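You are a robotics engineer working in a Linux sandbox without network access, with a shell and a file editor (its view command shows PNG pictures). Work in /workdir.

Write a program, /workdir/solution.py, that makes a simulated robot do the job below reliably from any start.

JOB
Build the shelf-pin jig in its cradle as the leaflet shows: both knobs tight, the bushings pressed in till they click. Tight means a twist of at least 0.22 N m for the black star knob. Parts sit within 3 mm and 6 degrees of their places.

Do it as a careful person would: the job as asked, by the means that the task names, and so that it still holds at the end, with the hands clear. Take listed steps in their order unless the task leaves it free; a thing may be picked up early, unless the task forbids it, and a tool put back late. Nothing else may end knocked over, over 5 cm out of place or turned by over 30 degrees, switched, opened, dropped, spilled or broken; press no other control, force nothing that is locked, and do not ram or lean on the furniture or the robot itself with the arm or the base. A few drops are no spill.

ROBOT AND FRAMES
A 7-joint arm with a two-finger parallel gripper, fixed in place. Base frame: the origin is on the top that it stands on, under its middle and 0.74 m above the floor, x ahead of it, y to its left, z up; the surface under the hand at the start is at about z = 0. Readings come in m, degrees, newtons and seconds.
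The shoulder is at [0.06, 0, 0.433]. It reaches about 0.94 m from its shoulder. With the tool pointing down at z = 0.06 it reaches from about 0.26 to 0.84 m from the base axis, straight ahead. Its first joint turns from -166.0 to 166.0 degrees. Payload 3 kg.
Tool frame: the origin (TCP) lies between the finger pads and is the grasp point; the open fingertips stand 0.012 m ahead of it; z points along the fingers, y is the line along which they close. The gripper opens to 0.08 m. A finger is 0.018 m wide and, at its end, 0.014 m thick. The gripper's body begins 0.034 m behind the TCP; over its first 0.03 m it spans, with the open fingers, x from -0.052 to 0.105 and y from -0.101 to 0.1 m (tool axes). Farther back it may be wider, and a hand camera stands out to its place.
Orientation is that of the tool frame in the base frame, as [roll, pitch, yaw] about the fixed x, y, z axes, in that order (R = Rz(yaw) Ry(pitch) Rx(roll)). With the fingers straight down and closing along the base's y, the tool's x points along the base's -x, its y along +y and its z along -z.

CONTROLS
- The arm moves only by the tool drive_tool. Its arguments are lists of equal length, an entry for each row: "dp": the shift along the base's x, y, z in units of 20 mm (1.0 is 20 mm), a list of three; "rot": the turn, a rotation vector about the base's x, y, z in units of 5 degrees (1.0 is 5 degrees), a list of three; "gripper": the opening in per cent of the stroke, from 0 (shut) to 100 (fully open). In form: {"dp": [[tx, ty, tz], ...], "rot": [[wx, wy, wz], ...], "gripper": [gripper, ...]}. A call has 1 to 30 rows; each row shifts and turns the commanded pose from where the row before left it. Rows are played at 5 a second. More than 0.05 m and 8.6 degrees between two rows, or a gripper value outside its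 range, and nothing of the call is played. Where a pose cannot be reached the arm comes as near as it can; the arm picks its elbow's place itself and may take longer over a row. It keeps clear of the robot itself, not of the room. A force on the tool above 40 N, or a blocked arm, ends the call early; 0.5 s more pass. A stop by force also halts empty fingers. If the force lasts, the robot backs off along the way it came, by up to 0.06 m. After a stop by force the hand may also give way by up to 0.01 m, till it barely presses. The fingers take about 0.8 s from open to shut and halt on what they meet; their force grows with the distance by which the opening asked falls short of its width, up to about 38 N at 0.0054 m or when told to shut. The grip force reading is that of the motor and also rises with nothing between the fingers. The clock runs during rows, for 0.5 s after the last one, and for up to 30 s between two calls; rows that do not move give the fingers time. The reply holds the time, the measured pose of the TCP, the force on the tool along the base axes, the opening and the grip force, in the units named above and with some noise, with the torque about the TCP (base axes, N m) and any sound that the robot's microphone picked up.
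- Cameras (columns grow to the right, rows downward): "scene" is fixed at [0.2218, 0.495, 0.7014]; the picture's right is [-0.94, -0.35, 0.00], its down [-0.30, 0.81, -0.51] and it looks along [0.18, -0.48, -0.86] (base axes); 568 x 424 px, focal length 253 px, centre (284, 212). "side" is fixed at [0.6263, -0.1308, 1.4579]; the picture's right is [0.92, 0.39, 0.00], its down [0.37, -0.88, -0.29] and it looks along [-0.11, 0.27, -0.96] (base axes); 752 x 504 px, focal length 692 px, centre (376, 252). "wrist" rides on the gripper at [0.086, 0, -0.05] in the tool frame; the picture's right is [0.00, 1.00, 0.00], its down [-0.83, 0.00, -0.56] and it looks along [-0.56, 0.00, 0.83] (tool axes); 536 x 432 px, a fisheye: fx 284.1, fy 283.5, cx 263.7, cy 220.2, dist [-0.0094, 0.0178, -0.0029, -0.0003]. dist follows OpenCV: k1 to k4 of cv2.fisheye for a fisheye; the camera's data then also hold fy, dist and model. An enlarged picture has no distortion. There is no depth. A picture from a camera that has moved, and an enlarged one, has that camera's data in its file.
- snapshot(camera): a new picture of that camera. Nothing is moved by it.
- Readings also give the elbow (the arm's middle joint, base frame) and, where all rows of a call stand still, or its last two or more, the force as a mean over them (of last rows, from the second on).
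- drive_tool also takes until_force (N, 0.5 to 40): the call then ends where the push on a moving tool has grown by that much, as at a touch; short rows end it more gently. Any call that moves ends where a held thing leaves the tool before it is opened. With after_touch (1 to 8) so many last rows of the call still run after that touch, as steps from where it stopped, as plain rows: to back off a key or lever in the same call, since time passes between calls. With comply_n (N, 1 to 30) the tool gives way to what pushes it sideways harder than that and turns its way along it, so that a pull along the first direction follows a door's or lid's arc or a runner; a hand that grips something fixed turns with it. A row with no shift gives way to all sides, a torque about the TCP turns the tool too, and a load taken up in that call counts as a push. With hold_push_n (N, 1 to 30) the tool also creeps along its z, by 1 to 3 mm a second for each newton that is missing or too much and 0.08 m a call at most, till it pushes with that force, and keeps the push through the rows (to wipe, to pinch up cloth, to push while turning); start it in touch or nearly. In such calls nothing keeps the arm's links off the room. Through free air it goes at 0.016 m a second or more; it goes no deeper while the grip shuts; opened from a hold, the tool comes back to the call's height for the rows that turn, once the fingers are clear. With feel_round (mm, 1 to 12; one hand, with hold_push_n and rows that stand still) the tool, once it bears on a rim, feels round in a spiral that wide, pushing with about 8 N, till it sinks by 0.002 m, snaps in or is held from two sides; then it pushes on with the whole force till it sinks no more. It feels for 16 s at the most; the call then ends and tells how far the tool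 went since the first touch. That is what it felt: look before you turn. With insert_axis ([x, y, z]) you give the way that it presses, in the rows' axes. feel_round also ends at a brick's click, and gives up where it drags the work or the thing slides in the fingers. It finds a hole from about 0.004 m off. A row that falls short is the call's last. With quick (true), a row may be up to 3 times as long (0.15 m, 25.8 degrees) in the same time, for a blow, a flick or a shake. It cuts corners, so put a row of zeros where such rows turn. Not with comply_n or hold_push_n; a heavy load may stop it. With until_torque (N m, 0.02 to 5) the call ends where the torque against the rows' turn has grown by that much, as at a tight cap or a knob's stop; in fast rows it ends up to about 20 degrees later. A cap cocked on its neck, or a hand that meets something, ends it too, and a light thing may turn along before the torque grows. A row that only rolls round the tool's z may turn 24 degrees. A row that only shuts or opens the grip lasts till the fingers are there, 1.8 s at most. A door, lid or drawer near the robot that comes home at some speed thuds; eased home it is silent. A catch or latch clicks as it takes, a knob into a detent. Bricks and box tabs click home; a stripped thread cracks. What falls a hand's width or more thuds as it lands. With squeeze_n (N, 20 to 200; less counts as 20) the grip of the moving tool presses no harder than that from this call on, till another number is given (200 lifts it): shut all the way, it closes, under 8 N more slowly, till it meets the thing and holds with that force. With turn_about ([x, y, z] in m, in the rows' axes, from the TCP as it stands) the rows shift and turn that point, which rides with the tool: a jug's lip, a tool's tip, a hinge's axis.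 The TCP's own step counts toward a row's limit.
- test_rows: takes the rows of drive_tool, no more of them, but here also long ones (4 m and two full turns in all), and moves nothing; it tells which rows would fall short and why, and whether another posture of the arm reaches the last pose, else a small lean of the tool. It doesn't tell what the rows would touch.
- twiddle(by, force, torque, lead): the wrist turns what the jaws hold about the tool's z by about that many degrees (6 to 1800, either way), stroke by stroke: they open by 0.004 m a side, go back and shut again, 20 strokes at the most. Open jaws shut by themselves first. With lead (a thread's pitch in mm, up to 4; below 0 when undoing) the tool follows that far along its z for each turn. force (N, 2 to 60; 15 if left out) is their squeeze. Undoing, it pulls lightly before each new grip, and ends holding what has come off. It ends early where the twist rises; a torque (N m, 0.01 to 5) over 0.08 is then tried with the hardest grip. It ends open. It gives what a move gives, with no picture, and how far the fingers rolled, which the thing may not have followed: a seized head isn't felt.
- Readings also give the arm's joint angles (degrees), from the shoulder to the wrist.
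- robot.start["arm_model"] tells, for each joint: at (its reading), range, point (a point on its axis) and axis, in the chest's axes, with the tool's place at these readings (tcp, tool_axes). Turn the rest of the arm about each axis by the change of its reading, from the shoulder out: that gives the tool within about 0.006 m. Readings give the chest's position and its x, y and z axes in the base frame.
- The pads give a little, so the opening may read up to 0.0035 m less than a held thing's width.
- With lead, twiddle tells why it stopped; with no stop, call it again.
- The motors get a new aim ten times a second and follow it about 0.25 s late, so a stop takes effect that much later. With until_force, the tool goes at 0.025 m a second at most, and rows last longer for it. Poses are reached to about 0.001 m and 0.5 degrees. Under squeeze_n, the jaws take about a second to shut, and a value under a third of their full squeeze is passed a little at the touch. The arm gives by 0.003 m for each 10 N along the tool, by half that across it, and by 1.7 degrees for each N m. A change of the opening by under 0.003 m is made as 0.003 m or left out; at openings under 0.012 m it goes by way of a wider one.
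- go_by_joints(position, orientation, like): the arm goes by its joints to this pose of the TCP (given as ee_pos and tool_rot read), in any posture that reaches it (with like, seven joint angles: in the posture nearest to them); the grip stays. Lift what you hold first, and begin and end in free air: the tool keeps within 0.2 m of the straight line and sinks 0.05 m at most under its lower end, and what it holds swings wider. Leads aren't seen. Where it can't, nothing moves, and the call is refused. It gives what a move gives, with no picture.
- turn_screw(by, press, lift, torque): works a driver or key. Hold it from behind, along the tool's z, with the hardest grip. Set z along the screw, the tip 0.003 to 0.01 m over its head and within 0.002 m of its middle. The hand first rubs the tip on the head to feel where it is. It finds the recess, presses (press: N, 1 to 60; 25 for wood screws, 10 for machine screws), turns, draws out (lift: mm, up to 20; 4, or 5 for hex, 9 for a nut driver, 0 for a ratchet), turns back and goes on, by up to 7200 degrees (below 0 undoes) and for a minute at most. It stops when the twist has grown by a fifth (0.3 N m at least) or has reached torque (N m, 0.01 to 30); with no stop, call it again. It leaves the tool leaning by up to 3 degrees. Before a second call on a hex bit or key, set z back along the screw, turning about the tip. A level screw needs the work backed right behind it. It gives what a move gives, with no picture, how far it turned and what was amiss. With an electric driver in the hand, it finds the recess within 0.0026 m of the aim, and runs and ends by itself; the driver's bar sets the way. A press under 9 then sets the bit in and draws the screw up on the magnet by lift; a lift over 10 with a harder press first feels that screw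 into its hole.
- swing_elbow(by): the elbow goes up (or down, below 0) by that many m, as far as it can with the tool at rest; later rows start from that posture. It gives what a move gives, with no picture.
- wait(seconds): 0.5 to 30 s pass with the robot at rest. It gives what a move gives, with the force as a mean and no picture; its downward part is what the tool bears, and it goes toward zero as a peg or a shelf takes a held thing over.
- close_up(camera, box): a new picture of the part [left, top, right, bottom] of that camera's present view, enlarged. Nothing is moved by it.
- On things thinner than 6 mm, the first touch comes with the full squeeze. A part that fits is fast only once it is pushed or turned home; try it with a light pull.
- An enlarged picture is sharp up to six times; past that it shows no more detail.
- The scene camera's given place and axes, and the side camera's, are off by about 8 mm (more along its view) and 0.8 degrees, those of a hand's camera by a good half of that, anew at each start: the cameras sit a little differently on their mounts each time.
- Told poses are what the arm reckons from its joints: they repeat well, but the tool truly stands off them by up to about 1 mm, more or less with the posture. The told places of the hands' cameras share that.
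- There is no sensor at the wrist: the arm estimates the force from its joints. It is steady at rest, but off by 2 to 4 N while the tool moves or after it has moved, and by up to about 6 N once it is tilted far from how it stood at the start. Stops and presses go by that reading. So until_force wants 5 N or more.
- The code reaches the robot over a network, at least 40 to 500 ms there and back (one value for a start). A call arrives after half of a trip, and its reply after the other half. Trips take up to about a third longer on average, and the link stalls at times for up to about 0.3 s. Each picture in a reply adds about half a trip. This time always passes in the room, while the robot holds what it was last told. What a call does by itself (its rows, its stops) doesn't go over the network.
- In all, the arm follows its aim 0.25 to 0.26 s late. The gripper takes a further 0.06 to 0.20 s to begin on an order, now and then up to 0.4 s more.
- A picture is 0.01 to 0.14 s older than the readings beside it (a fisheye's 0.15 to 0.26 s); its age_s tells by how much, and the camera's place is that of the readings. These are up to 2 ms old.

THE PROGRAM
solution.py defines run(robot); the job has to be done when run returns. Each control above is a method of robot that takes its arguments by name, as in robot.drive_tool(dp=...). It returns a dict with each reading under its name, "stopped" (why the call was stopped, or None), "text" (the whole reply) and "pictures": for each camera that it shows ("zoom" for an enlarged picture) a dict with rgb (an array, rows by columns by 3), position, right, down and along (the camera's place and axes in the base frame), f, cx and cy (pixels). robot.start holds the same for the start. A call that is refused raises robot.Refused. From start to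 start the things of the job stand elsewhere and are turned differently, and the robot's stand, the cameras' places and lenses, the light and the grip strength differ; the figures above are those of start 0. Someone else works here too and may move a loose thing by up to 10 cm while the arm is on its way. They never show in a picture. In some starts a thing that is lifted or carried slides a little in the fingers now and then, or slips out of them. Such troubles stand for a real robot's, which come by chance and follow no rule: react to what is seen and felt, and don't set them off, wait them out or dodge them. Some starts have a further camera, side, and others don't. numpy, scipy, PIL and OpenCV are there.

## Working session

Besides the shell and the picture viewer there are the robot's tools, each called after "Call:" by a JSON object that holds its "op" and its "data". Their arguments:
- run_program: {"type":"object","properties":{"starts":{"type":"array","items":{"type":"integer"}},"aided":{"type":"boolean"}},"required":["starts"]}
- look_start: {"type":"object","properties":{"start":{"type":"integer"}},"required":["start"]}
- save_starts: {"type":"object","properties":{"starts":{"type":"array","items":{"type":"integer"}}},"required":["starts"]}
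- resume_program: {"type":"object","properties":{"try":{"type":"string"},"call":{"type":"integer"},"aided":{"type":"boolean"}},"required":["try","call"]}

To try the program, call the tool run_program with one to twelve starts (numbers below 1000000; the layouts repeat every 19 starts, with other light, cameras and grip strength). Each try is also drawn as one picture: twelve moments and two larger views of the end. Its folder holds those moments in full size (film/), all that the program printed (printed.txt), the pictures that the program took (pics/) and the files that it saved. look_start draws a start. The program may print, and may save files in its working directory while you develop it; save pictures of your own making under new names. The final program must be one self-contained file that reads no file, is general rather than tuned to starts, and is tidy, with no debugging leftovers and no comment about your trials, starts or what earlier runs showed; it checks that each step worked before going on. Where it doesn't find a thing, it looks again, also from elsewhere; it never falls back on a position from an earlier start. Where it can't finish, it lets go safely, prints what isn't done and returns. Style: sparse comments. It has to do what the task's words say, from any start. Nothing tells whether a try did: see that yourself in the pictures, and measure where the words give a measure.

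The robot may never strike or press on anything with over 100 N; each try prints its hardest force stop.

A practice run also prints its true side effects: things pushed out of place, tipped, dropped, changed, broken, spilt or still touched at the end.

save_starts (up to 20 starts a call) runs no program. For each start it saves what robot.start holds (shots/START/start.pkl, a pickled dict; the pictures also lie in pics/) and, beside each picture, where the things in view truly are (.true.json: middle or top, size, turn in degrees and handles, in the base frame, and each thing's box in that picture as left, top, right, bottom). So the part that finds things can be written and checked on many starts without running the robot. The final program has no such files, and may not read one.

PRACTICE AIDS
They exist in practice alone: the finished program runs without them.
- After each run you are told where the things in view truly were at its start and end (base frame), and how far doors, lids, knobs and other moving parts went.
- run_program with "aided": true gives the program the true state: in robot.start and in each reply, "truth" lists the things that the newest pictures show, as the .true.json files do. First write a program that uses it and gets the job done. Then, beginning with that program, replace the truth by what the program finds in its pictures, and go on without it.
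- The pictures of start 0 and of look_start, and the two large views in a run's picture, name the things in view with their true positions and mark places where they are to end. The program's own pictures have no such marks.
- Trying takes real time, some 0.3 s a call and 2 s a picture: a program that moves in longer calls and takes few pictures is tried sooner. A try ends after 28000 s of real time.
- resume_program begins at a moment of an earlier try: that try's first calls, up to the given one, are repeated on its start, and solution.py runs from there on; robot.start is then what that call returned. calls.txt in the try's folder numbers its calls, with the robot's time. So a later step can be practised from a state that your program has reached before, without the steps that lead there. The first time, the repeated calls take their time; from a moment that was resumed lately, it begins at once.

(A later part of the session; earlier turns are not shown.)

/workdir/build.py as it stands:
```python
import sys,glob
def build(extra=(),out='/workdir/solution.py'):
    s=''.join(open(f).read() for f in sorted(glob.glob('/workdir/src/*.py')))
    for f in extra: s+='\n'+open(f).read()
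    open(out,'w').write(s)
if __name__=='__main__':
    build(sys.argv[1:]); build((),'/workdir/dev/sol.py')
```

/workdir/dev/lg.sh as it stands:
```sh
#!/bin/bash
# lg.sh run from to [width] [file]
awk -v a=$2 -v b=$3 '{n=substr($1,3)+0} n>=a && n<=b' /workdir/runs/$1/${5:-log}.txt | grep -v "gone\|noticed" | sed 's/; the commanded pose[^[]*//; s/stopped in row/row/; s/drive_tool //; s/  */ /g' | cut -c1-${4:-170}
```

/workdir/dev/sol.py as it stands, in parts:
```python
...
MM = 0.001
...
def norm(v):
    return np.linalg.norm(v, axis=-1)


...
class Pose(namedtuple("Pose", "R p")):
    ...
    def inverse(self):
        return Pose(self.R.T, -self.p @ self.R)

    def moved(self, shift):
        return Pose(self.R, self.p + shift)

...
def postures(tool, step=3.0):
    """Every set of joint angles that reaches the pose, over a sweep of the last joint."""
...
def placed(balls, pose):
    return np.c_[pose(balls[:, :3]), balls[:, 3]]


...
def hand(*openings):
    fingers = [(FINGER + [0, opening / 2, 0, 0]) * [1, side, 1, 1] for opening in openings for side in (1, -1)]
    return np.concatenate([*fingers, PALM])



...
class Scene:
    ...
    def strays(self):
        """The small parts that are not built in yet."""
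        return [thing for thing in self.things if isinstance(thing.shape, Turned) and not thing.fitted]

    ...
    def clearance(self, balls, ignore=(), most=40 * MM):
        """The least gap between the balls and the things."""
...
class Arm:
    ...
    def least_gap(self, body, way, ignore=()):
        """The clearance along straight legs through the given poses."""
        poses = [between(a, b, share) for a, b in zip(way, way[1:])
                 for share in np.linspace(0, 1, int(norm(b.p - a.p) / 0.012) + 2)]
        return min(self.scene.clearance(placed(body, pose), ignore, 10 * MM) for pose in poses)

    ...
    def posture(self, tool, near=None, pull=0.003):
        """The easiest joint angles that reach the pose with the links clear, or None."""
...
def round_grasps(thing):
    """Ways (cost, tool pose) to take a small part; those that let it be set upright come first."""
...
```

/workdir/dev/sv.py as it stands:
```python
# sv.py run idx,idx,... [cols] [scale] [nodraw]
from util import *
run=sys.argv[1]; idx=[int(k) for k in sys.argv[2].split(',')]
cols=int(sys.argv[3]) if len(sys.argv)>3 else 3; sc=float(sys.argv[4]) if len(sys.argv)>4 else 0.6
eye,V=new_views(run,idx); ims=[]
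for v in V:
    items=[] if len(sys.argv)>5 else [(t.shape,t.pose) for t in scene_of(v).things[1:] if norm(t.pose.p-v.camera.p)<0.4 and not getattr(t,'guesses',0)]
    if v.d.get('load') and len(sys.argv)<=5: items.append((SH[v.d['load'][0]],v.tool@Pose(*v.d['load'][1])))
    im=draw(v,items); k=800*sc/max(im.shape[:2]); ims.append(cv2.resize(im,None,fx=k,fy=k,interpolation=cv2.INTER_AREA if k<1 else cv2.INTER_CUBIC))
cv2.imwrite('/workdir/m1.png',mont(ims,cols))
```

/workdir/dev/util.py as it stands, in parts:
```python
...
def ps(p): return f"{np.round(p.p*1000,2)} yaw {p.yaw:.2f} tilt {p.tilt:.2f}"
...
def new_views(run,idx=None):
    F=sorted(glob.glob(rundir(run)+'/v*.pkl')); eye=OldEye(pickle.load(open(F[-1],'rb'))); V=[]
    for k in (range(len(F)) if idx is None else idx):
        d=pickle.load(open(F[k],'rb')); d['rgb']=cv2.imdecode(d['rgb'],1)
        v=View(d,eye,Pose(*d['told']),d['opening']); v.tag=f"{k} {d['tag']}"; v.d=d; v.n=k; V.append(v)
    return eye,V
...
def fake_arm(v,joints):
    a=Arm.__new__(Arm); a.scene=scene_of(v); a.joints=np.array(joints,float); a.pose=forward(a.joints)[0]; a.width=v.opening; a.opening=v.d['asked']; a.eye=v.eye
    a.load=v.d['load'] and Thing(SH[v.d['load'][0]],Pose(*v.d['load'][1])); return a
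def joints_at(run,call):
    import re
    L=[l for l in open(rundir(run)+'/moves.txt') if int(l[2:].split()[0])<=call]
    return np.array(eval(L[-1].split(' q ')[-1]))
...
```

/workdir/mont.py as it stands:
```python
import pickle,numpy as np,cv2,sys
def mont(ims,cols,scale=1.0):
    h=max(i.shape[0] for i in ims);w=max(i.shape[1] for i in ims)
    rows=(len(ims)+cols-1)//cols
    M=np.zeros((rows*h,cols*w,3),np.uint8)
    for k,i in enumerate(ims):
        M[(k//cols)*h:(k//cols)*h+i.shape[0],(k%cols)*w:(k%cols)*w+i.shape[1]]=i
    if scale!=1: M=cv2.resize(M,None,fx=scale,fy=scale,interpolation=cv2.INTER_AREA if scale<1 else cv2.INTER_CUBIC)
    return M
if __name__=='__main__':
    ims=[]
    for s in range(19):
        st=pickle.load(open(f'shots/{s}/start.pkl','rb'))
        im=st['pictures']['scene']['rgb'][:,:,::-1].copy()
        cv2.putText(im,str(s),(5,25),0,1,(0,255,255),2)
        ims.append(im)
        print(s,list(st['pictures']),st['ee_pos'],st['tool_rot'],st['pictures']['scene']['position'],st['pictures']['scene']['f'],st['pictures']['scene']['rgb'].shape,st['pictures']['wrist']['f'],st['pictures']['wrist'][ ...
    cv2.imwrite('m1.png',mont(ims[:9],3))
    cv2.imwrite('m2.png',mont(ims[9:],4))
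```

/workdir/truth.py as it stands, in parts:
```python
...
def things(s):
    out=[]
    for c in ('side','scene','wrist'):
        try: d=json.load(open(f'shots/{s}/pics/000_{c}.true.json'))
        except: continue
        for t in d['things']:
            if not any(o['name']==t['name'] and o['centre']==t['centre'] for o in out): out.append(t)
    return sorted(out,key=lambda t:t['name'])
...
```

```bash
cd /workdir/dev; ./lg.sh 020_start20 545 600 150 | head -24; echo ...; ./lg.sh 020_start20 640 745 150 | head -50
```

```text
[c549 849s v124] seen in [-0.13 -0.01 -0.76] 0.1379 0.7709
[c549 849s v124] DONE bushing 3
[c554 855s v124] {'until_force': 33} [368.6 216.7 72.7] F [-0.2 0.4 0.3] w 0 row 11: the force on the tool passed its limit at 40 N (the readings are 
[c556 858s v124] pressed 0.5973 1
[c556 858s v124] DONE pressing bushing 3
[c566 868s v128] recognised bushing [ -4.25 258.04 8.46] yaw 69.16 tilt 70.5@160 score 0.59 [bushing; knob; washer] 
[c567 870s v128] TROUBLE there is no room for the hand
[c578 886s v132] seen in [-0.04 0.05 4.78] 0.1555 0.1416
[c589 898s v136] recognised bushing [ -4.62 258.08 8.01] yaw 67.98 tilt 69.3@159 score 0.58 [bushing; knob; washer] 
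[c590 899s v136] TROUBLE there is no room for the hand
...
[c647 975s v156] seen in [ 0.02 -0.01 4.88] 0.1286 0.1398
[c658 990s v158] REFUSED go_by_joints it found no way there; nothing moved [144. 38. -71. 168. 61. 46. -52.] [0.21 0.14 0.14]
[c662 993s v160] recognised bushing [184.8 112.35 10.36] yaw 97.01 tilt 0.1 score 0.76 [knob; bushing] 
[c666 1002s v160] grasp bushing [184.8 112.35 10.36] yaw 97.01 tilt 0.1 tool [189.73 113.76 21.99] yaw -163.99 tilt 140.0@-164 [ 47.9 28.4 -11.7 155.8
[c668 1003s v161] last look [184.83 112.45 10.44] yaw 97.01 tilt 0.1 score 0.87
[c671 1009s v161] gripped 18.4 [-3.81 -0.38 12.55] yaw 97.03 tilt 139.8@0
[c675 1013s v162] in hand [-3.95 -0.04 12.28] yaw 96.81 tilt 139.6@0 score 0.70 [ 0.65 0. -0.76] 18.4
[c679 1020s v162] park [-40. 500. 22.98] yaw -60.00 tilt 140.0@-60 [-37.54 495.8 11.04] yaw -158.80 tilt 0.5
[c695 1038s v167] recognised bushing [-37.8 494.52 10.13] yaw -24.98 tilt 0.4 score 0.66 [bushing; knob; washer] 
[c698 1042s v167] grasp bushing [-37.8 494.52 10.13] yaw -24.98 tilt 0.4 tool [-37.82 494.55 23.62] yaw 110.02 tilt 180.0 [ 93.6 34.2 5.5 132. -12.4 1
[c700 1042s v168] last look [-37.34 494.13 10.13] yaw -24.98 tilt 0.4 score 0.73
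[c703 1049s v168] gripped 18.4 [ 0.62 -0.04 13.87] yaw 135.18 tilt 179.4
[c707 1052s v169] in hand [ 0.69 0.01 13.38] yaw 135.18 tilt 179.8 score 0.73 [-0. -0. -1.] 18.4
[c710 1056s v169] bring [400.9 214.29 73.39] yaw 12.90 tilt 179.8 [ 35.1 17.2 -1.9 153.5 4.6 9.5 -164.1]
[c716 1061s v172] in hand [ 0.69 0. 13.38] yaw 135.28 tilt 179.8 score 0.68 [-0. -0. -1.] 18.4
[c716 1061s v172] target [-1.29 0.31 0.04] 0.576
[c719 1066s v172] lowered [-0.24 0.57 0.17]
[c724 1070s v173] seen in [-0.11 -0.06 -1.16] 0.1772 0.73
[c724 1070s v173] DONE bushing 4
[c729 1078s v173] {'until_force': 33} [399.5 214.6 72.5] F [-2.6 -0.8 2.1] w 0 row 19: asked[heard: snap]
[c731 1080s v173] pressed 0.3894 1
[c731 1080s v173] DONE pressing bushing 4
[c740 1088s v177] recognised bushing [ -4.2 258.16 9.03] yaw 85.22 tilt 69.4@160 score 0.61 [bushing; knob; washer] 
[c741 1090s v177] TROUBLE there is no room for the hand
```

```bash
cd /workdir/dev; python3 sv.py 020_start20 173,174,175,176 4 0.45; cat > t21.py <<'E'
from util import *
import collections
eye,(v,)=new_views('020_start20',[178]); arm=fake_arm(v,joints_at('020_start20',741)); sc=arm.scene
for t in sc.things[1:]: print(t.shape.name,ps(t.pose),end=' | ')
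t=min(sc.strays(),key=lambda t:norm(t.pose.p-[0,.258,0])); print(); print(ps(t.pose),t.pose.axis)
body=hand(0.036,0.02); res=collections.Counter(); ok=[]
for cost,tool in round_grasps(t):
    balls=placed(body,tool)
    if np.min(balls[:,2]-balls[:,3])<0.0008: res['table']+=1; continue
    hit=[o.shape.name for o in sc.things if o is not t and sc.clearance(balls,[x for x in sc.things if x is not o],2*MM)<0.8*MM]
    if hit: res[tuple(hit)]+=1; continue
    j=arm.posture(tool)
    if j is None: res['posture',len(postures(tool))>0]+=1; continue
    h=tool.moved(-tool.axis*0.065)
    if arm.posture(h,j,1) is None: res['hover']+=1; continue
    g=arm.least_gap(body,[h,tool],[t])
    res['gap' if g<0.8*MM else 'ok']+=1
print(res)
E
python3 t21.py
```

```text
leaflet [499.42 458.72   0.  ] yaw -10.93 tilt 0.00 | cradle [385.59 232.54   0.01] yaw -2.60 tilt 0.00 | walls [0. 0. 0.] yaw -2.60 tilt 0.00 | bushing holder [ 85.16 255.52   0.  ] yaw 68.75 tilt 0.00 | knob holder [609.17 194.16   0.  ] yaw 67.29 tilt 0.00 | plate rest [782.52 201.66   0.  ] yaw 83.33 tilt 0.00 | fence [386.5  250.78  25.01] yaw -2.60 tilt 0.00 | bushing [1030.39   75.44   15.  ] yaw 0.00 tilt 0.00 | guide plate [386.22 232.1   44.01] yaw -2.29 tilt 0.00 | washer [268.39 255.77  54.28] yaw -47.61 tilt 0.19 | washer [504.54 245.2   53.82] yaw -47.61 tilt 0.12 | knob [268.15 256.01  68.33] yaw -6.97 tilt 0.20 | knob [503.95 244.88  66.76] yaw 22.08 tilt 0.18 | index pin [209.71 334.42  17.28] yaw 134.71 tilt 0.09 | bushing [304.25 218.56  50.38] yaw 42.71 tilt 0.03 | bushing [337.39 218.19  49.85] yaw 87.72 tilt 0.19 | bushing [292.63 482.41  15.  ] yaw 0.00 tilt 0.00 | bushing [369.07 216.31  50.3 ] yaw 87.71 tilt 0.14 | bushing [400.25 214.92  49.89] yaw -122.29 tilt 0.18 | bushing [ -4.2  258.16   9.03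] yaw 85.22 tilt 69.39 | 
[ -4.2  258.16   9.03] yaw 85.22 tilt 69.39 [-0.88  0.33  0.35]
Counter({('stand', 'bushing holder'): 2097, ('stand',): 804, ('bushing holder',): 259, 'table': 80})Traceback (most recent call last):
  File "/workdir/dev/sv.py", line 9, in <module>
    im=draw(v,items); k=800*sc/max(im.shape[:2]); ims.append(cv2.resize(im,None,fx=k,fy=k,interpolation=cv2.INTER_AREA if k<1 else cv2.INTER_CUBIC))
  File "/workdir/dev/util.py", line 17, in draw
    e=shape.visible(pose.local(v.camera.p)); P=pose(e.point); P=P[v.shows(P)]
  File "/workdir/dev/sol.py", line 558, in visible
    return select(edges, ~self.hides(edges.point, camera))
                                     ^^^^^^^^^^^
AttributeError: 'NoneType' object has no attribute 'point'
```

View /workdir/m1.png

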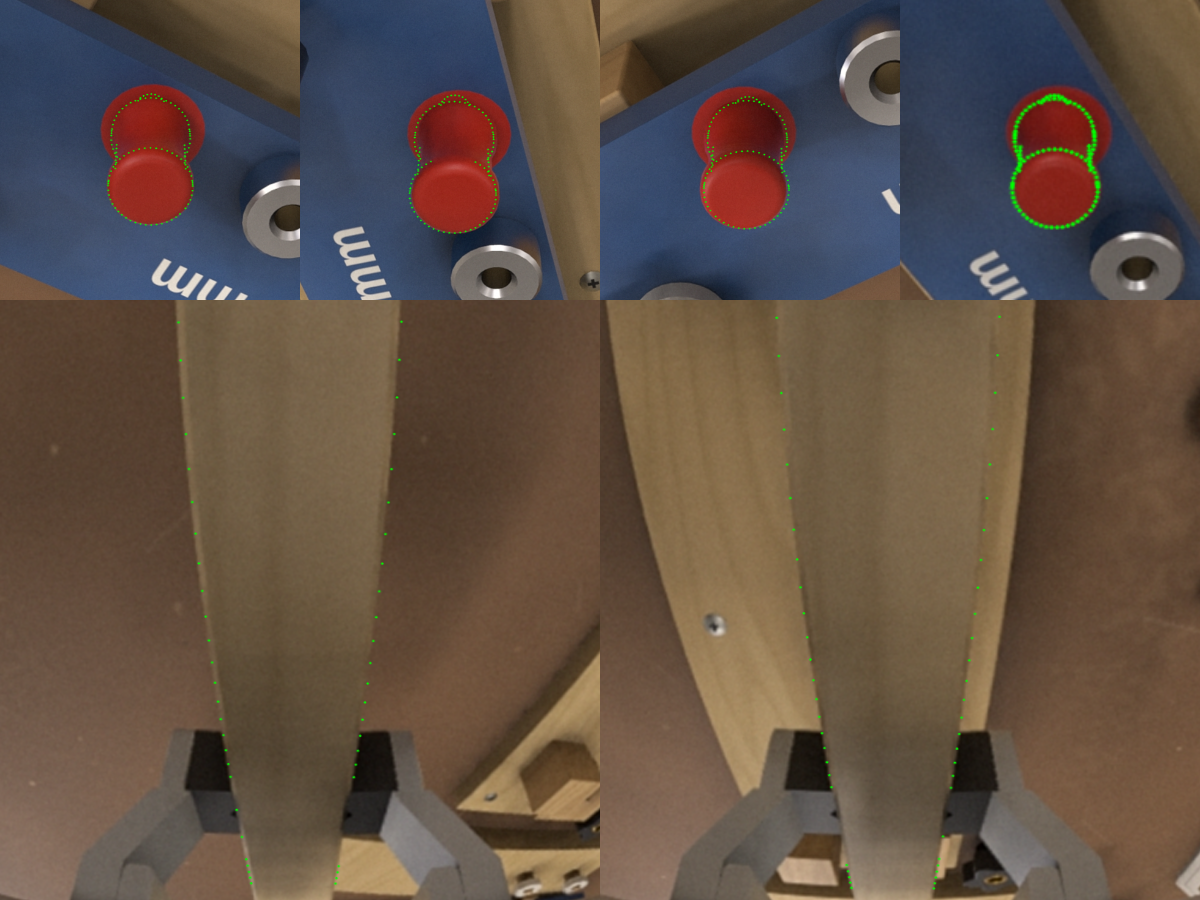

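```bash
cd /workdir/dev; sed -i "s/if norm(t.pose.p-v.camera.p)<0.4 and/if t.shape.name!='walls' and norm(t.pose.p-v.camera.p)<0.4 and/" sv.py; python3 sv.py 020_start20 173,175,176 3 0.5
```

```text
(no output)
```

View /workdir/m1.png

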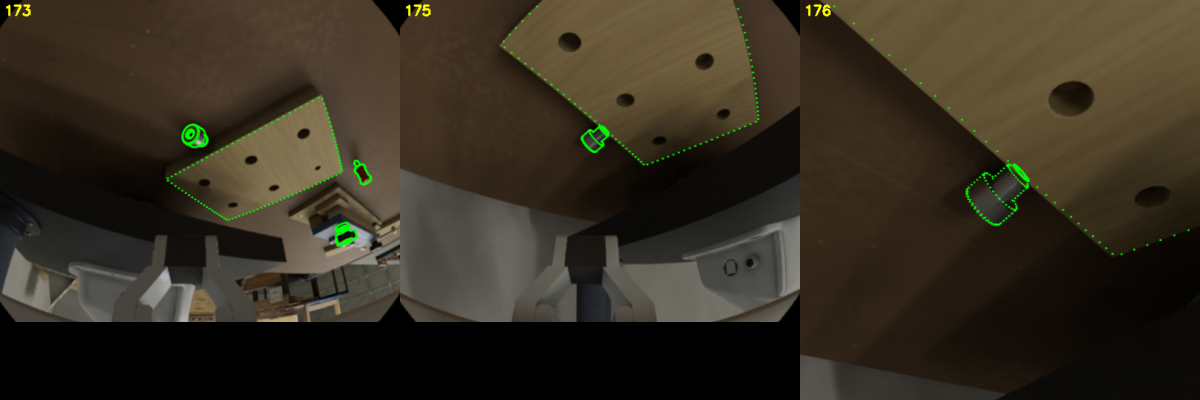

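```bash
cd /workdir; cat ed.py | head -30; cat >> dev/t21.py <<'E'
for side in (3,-3,5,-5,6.5,-6.5):
  for cost,tool in round_grasps(t):
    tool=tool.moved(tool.R[:,1]*side*MM)
    balls=placed(body,tool)
    if np.min(balls[:,2]-balls[:,3])<0.0008 or sc.clearance(balls,[t],2*MM)<0.8*MM: continue
    j=arm.posture(tool)
    h=tool.moved(-tool.axis*0.065)
    g=arm.least_gap(body,[h,tool],[t])
    held=tool.inverse()@t.pose
    print(side,round(cost,1),ps(tool),'gap',round(g/MM,1),'own',round(arm.least_gap(hand(0.036),[h,tool],[x for x in sc.things if x is not t])/MM,1),held.axis,j if j is None else np.round(j))
E
cd dev; python3 t21.py | tail -n +4 | sort -k2,2n | head -20
```

```text
def sub(f,*pairs):
    import glob
    f=f if '/' in f else glob.glob(f'/workdir/src/*{f}*.py')[0]
    s=open(f).read()
    for a,b in pairs:
        if isinstance(a,tuple):
            i=s.index(a[0]); j=s.index(a[1],i) if a[1] else len(s); s=s[:i]+b+s[j:]
        else:
            if a not in s: print('MISSING',f,a[:70])
            s=s.replace(a,b)
    open(f,'w').write(s)
5 19.4 [-16.42 262.08  16.42] yaw -56.47 tilt 133.00 gap 1.4 own 1.6 [-0.26  0.55 -0.79] [121.  44.  -7. 137.  -3.  46.  -7.]
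6.5 19.4 [-17.68 261.25  16.42] yaw -56.47 tilt 133.00 gap 2.3 own 0.1 [-0.26  0.55 -0.79] [121.  44.  -7. 137.  -3.  46.  -7.]
5 19.7 [-16.42 262.08  17.92] yaw -56.47 tilt 133.00 gap 1.4 own 1.9 [-0.26  0.55 -0.79] [121.  44.  -7. 137.  -3.  46.  -7.]
6.5 19.7 [-17.68 261.25  17.92] yaw -56.47 tilt 133.00 gap 1.8 own 0.6 [-0.26  0.55 -0.79] [121.  44.  -7. 137.  -3.  46.  -7.]
5 20.1 [-16.42 262.08  19.42] yaw -56.47 tilt 133.00 gap 0.8 own 2.4 [-0.26  0.55 -0.79] [121.  43.  -7. 137.  -4.  47.  -7.]
3 20.7 [-15.89 264.89  15.73] yaw -56.47 tilt 133.00 gap 1.9 own 3.9 [-0.26  0.55 -0.79] [120.  44.  -7. 136.  -4.  47.  -7.]
5 20.7 [-17.55 263.79  15.73] yaw -56.47 tilt 133.00 gap 3.1 own 2.0 [-0.26  0.55 -0.79] [121.  44.  -7. 136.  -3.  47.  -7.]
6.5 20.7 [-18.81 262.96  15.73] yaw -56.47 tilt 133.00 gap 4.0 own 0.7 [-0.26  0.55 -0.79] [121.  44.  -7. 136.  -3.  46.  -7.]
3 21.1 [-15.89 264.89  17.23] yaw -56.47 tilt 133.00 gap 1.9 own 4.3 [-0.26  0.55 -0.79] [120.  44.  -7. 136.  -4.  47.  -7.]
5 21.1 [-17.55 263.79  17.23] yaw -56.47 tilt 133.00 gap 3.1 own 2.6 [-0.26  0.55 -0.79] [121.  44.  -7. 136.  -3.  47.  -7.]
6.5 21.1 [-18.81 262.96  17.23] yaw -56.47 tilt 133.00 gap 3.1 own 1.3 [-0.26  0.55 -0.79] [121.  44.  -7. 136.  -3.  47.  -7.]
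-6.5 23.0 [-17.6  263.09  16.62] yaw 114.53 tilt 152.00 gap 0.9 own -1.0 [ 0.42 -0.66 -0.62] [  92.   39.    9.  148.  -31.   24. -163.]
6.5 23.4 [-17.75 263.44  17.66] yaw -65.47 tilt 148.00 gap 1.2 own 0.3 [-0.37  0.66 -0.65] [100.  39.   5. 146. -18.  28.   8.]
6.5 23.4 [-18.03 264.03  16.66] yaw -65.47 tilt 140.00 gap 1.5 own 0.4 [-0.28  0.66 -0.7 ] [114.  41.  -4. 141.  -1.  38.  -4.]
6.5 23.4 [-18.22 264.45  15.73] yaw -65.47 tilt 133.00 gap 1.6 own 0.4 [-0.19  0.66 -0.72] [114.  44.  -4. 135.  -1.  48.  -4.]
6.5 23.8 [-16.52 260.73  21.61] yaw -65.47 tilt 133.00 gap 0.8 own 0.6 [-0.19  0.66 -0.72] [114.  43.  -4. 137.  -1.  48.  -4.]
6.5 23.8 [-17.75 263.44  19.16] yaw -65.47 tilt 148.00 gap 1.4 own 1.0 [-0.37  0.66 -0.65] [100.  38.   5. 146. -18.  28.   8.]
6.5 23.8 [-18.03 264.03  18.16] yaw -65.47 tilt 140.00 gap 1.5 own 0.9 [-0.28  0.66 -0.7 ] [114.  41.  -4. 141.  -1.  38.  -4.]
6.5 23.8 [-18.22 264.45  17.23] yaw -65.47 tilt 133.00 gap 1.6 own 0.7 [-0.19  0.66 -0.72] [114.  44.  -4. 136.  -1.  48.  -4.]
```

```bash
cd /workdir; cat src/e_z_parts.py; cat dev/x_flip.py dev/resume.py
```

```text
# ---------------------------------------------------------------- small parts in pictures

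Blob = namedtuple("Blob", "point shapes points")
PATCH_CELL, PATCH_HALF, PATCH_SHIFT, DIRECTIONS = 1.2 * MM, 32, 12, 16


def shadow(view, points, z):
    """Where the sight lines past the points meet a level plane, as a convex polygon (mm)."""
    camera = view.camera.p
    flat = camera + (points - camera) * ((z - camera[2]) / np.minimum(points[:, 2] - camera[2], -1e-3))[:, None]
    return cv2.convexHull(np.float32(flat[:, :2] / MM))[:, 0]


def blobs(scene, view, centre, half, known, plate=None):
    """Red or grey patches on the table, or on the plate, that no known thing accounts for."""
    cell, z = 1.5 * MM, plate.pose.p[2] + 14 * MM if plate else 17 * MM
    steps = np.arange(-half, half, cell)
    points = np.stack(np.broadcast_arrays(centre[0] + steps, centre[1] + steps[:, None], z), -1)
    pixels = view.project(points)
    rgb = view.sample(pixels, max(0.6, 0.4 * np.median(norm(np.diff(pixels[len(steps) // 2], axis=0)))))
    kind = colours(rgb)
    free = np.uint8(scene.shows(view, points) & scene.on_table(points, 35 * MM))
    if plate:
        free &= PLATE.contains(plate.pose.local(points), 14 * MM)
    for thing in known:
        for mark in PLATE.face_marks if thing is plate else thing.shape.marks:
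            corners = (shadow(view, thing.pose(mark), z) * MM - points[0, 0, :2]) / cell
            cv2.fillConvexPoly(free, np.int32(np.rint(np.clip(corners, -9999, 9999))), 0)
    free = cv2.erode(free, disc(2)) > 0
    found = []
    for colour in ("red", "grey"):
        mask = ndimage.binary_fill_holes(cv2.morphologyEx(np.uint8(kind[colour] > 0.5), cv2.MORPH_CLOSE, disc(1)) & free)
        depth = ndimage.distance_transform_edt(mask)
        labels, _ = ndimage.label(mask)
        while depth.max() * cell > 2.9 * MM and len(found) < 30:
            peak = np.unravel_index(depth.argmax(), depth.shape)
            patch, reach = labels == labels[peak], depth[peak] * cell
            own = patch & (norm(points - points[peak]) < max(18 * MM, 1.9 * reach))
            if patch.sum() * cell ** 2 > 5000 * MM ** 2:
                depth[patch] = 0
                continue
            depth[own] = 0
            ring = cv2.dilate(np.uint8(own), disc(6)) > cv2.dilate(np.uint8(own), disc(3))
            if own.sum() * cell ** 2 > 60 * MM ** 2 and np.mean(kind[colour][ring] > 0.12) < 0.42:
                light = np.median(rgb[own].mean(1)) / TABLE_RGB.mean()
                shapes = ([PIN] if colour == "red" else [WASHER, BUSHING] if light > 1.8
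                          else [KNOB, BUSHING] if light < 0.85 or reach > 12.5 * MM else [BUSHING, KNOB, WASHER])
                found.append(Blob(points[own].mean(0), shapes, points[own]))
    return found


@functools.cache
def aspects(shape):
    """The shape's edges from all sides: its axes to the line of sight, and cells in a patch."""
    tints = np.unique(shape.edges(np.ones(3)).tint, axis=0)
    found = []
    for tilt, spin in itertools.product(range(0, 181, 10), shape.spins):
        axes = about(0, tilt) @ about(2, spin)
        edges = shape.visible(-0.2 * axes[2])
        point, along, out = (column @ axes.T for column in edges[:3])
        point = point * (0.2 / (0.2 + point[:, 2:])) / PATCH_CELL
        normal = np.cross(along, UP)
        normal = normal * np.sign(np.sum(normal * out, 1))[:, None]
        keep = np.unique(np.rint(point[:, :2]), axis=0, return_index=True)[1]
        tint = norm(edges.tint[keep, None] - tints).argmin(1)
        rolls = np.arange(0, 360, 10)
        x, y, _ = np.moveaxis(np.rint(about(2, rolls) @ point[keep].T).astype(int) + PATCH_HALF - PATCH_SHIFT, 1, 0)
        way = np.rint((bearing(normal[keep].T) + rolls[:, None]) * DIRECTIONS / 360).astype(int) % DIRECTIONS
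        found.append((about(2, rolls) @ axes, (tint, way, y, x)))
    return tints, found


def likely_poses(shape, view, point, count):
    """The poses near the point whose edges best match the view."""
    frame = Pose(swing(UP, unit(point - view.camera.p)), point)
    steps = np.arange(-2 * PATCH_HALF, 2 * PATCH_HALF + 1) * PATCH_CELL / 2
    pixels = view.project(frame(np.stack(np.broadcast_arrays(steps, steps[:, None], 0.0), -1)))
    patch = view.sample(pixels, max(0.6, 0.6 * norm(pixels[0, 1] - pixels[0, 0])))
    slope = np.stack(np.gradient(patch, axis=(1, 0)), -1) / (patch.mean(2) + 40)[..., None, None]
    ways = heading(np.arange(DIRECTIONS) * 360 / DIRECTIONS)[:, :2]
    tints, views = aspects(shape)
    responses = []
    for tint in tints:
        own = np.einsum("yxcd,c->yxd", slope, tint)[:, :, None] if tint.any() else slope
        fall = -np.einsum("yxcd,wd->wyxc", own, ways)
        strength = np.maximum(fall[..., 0], 0) if tint.any() else norm(fall)
        strength = strength / (strength + 0.04) * (strength / (norm(norm(own)) + 1e-9)) ** 4
        responses.append(ndimage.maximum_filter(strength, (1, 3, 3))[:, ::2, ::2])
    windows = np.lib.stride_tricks.sliding_window_view(np.uint8(255 * np.array(responses)), (2 * PATCH_SHIFT + 1,) * 2, (2, 3))
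    ranked = []
    for rolled, cells in views:
        for axes, score in zip(rolled, windows[cells].sum(1, dtype=np.uint16)):
            y, x = np.array(np.unravel_index(score.argmax(), score.shape)) - PATCH_SHIFT
            ranked.append((score.max() / (len(cells[0]) + 25), frame @ Pose(axes, np.array([x, y, 0]) * PATCH_CELL)))
    chosen = []
    for _, pose in sorted(ranked, key=lambda entry: -entry[0]):
        if all(angle(pose.axis, other.axis) > 25 for other in chosen):
            chosen.append(pose)
        if len(chosen) == count:
            break
    return chosen


def recognise(scene, blob, views):
    """Which part the first view's blob is, and how it lies."""
    camera, best = views[0].camera.p, (None, Fit(None, 0.0))
    for shape in blob.shapes:
        fits = []
        for pose in likely_poses(shape, views[0], blob.point, 6):
            rise = (pose.p - camera) / (pose.p - camera)[2] * MM
            pose = pose.moved(rise * 60)
            while scene.room(placed(shape.balls, pose)) > 0.5 * MM:
                pose = pose.moved(-rise)
            rough = best_of(fit(shape, pose.moved(rise * height), views, [4, 2], [5, 5, 4, 5, 5, 5], view_slack=0.4 * MM)
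                            for height in (0, 8, -8) if height >= 0 or pose.p[2] > 20 * MM)
            found = fit(shape, rough.pose, views, [2, 1.5, 1], [3, 3, 3, 10, 10, 10], view_slack=0.4 * MM)
            hull = shadow(views[0], found.pose(shape.points), blob.point[2])
            share = np.mean([cv2.pointPolygonTest(hull, p[:2] / MM, True) > -1.5 for p in blob.points])
            sunk = -scene.room(placed(shape.balls, found.pose)) / MM
            fits.append(Fit(found.pose, found.score * min(1.0, share / 0.9) * (1 - 0.4 * ramp(sunk, 2.5, 6))))
        if best_of(fits).score > best[1].score:
            best = shape, best_of(fits)
        if best[1].score > 0.58:
            break
    return best


def make_out(scene, views, point):
    """Adds the small parts that close views show round the point to the scene."""
    for order, plate in itertools.product(itertools.permutations(views), [None, *scene.all(PLATE)]):
        tried = []
        while fresh := [blob for blob in blobs(scene, order[0], point, 0.09, scene.things, plate)
                        if norm((blob.point - point)[:2]) < 62 * MM and all(norm(blob.point - p) > 6 * MM for p in tried)]:
            tried.append(fresh[0].point)
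            shape, found = recognise(scene, fresh[0], order)
            LOG("  recognised", shape, found, fresh[0].shapes, "on plate" * bool(plate))
            if found.score > 0.42:
                scene.add(shape, found.pose.turned(about(0, 180 * (shape is WASHER and found.pose.tilt > 90))))


_SIG=[0.0559, -0.4946, 0.5437]

def _upset(j,shape):
    global rolling_ways
    h=j.handler; h.fetch(shape); h.park(); t=j.lookout.locate(shape)[0]; rw=rolling_ways
    def back(pose):
        for side in (0,180):
            p=level(*pose.p,pose.yaw+side)
            for w in rw((p@level(0,-24*MM,-2*MM)).turned(about(0,90))):
                hinge=p@level(0,-11*MM,-13*MM); extra=hinge.turned(about(0,-9))@hinge.inverse()
                yield [extra@x for x in w[::-1]][:-2]
    rolling_ways=back
    try: LOG("upset",h.turn_up(t))
    finally: rolling_ways=rw
    j.lookout.locate(shape)
_js2=Job.steps
def _steps(j):
    s=_js2(j)
    if norm(np.array(j.arm.robot.start["pictures"]["scene"]["position"])-_SIG)<1e-3:
        s=s[:1]+[("upset fence",lambda:_upset(j,FENCE)),s[1],("upset plate",lambda:_upset(j,PLATE))]+s[2:]
    return s
Job.steps=_steps
# resume.py run view first_step [extra files]: builds a solution that restores the state saved with that view
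from util import *
run,k,first=sys.argv[1],int(sys.argv[2]),int(sys.argv[3])
d=pickle.load(open(sorted(glob.glob(rundir(run)+'/v*.pkl'))[k],'rb'))
st={a:d[a] for a in('scene','load','error','gain','mount','top','asked')}
open('/workdir/dev/_res.py','w').write(f'''
_ST=_pk.loads({pickle.dumps(st)!r})
_ji=Job.__init__; _js=Job.steps
def _job_init(j,robot):
    _ji(j,robot); a=j.arm; SH={{s.name:s for s in list(globals().values()) if isinstance(s,Shape)}}
    a.eye.error=_ST['error']; a.eye.gain=_ST['gain']; m=Pose(*_ST['mount']); a.eye.mounts=[np.r_[m.p,turn_of(m.R)]]*30; a.eye.told_mount=m
    for n,p,at in _ST['scene'][1:]:
        if n in SH: vars(j.scene.add(SH[n],Pose(*p))).update(dict(at,guesses=[SH[g] for g in at['guesses']]))
        if n=='walls': j.scene.walls=j.scene.add(Walls(_ST['top']),Pose(*p))
    j.lookout.cradle=j.scene.all(CRADLE)[0]; a.opening=_ST['asked']
    if _ST['load']: a.load=Thing(SH[_ST['load'][0]],Pose(*_ST['load'][1]))
Job.__init__=_job_init
Job.steps=lambda j:_js(j)[{first}:]
''')
build.build(['/workdir/dev/log.py','/workdir/dev/_res.py',*sys.argv[4:],'/workdir/dev/main.py']); print('call',d['calls'])
```

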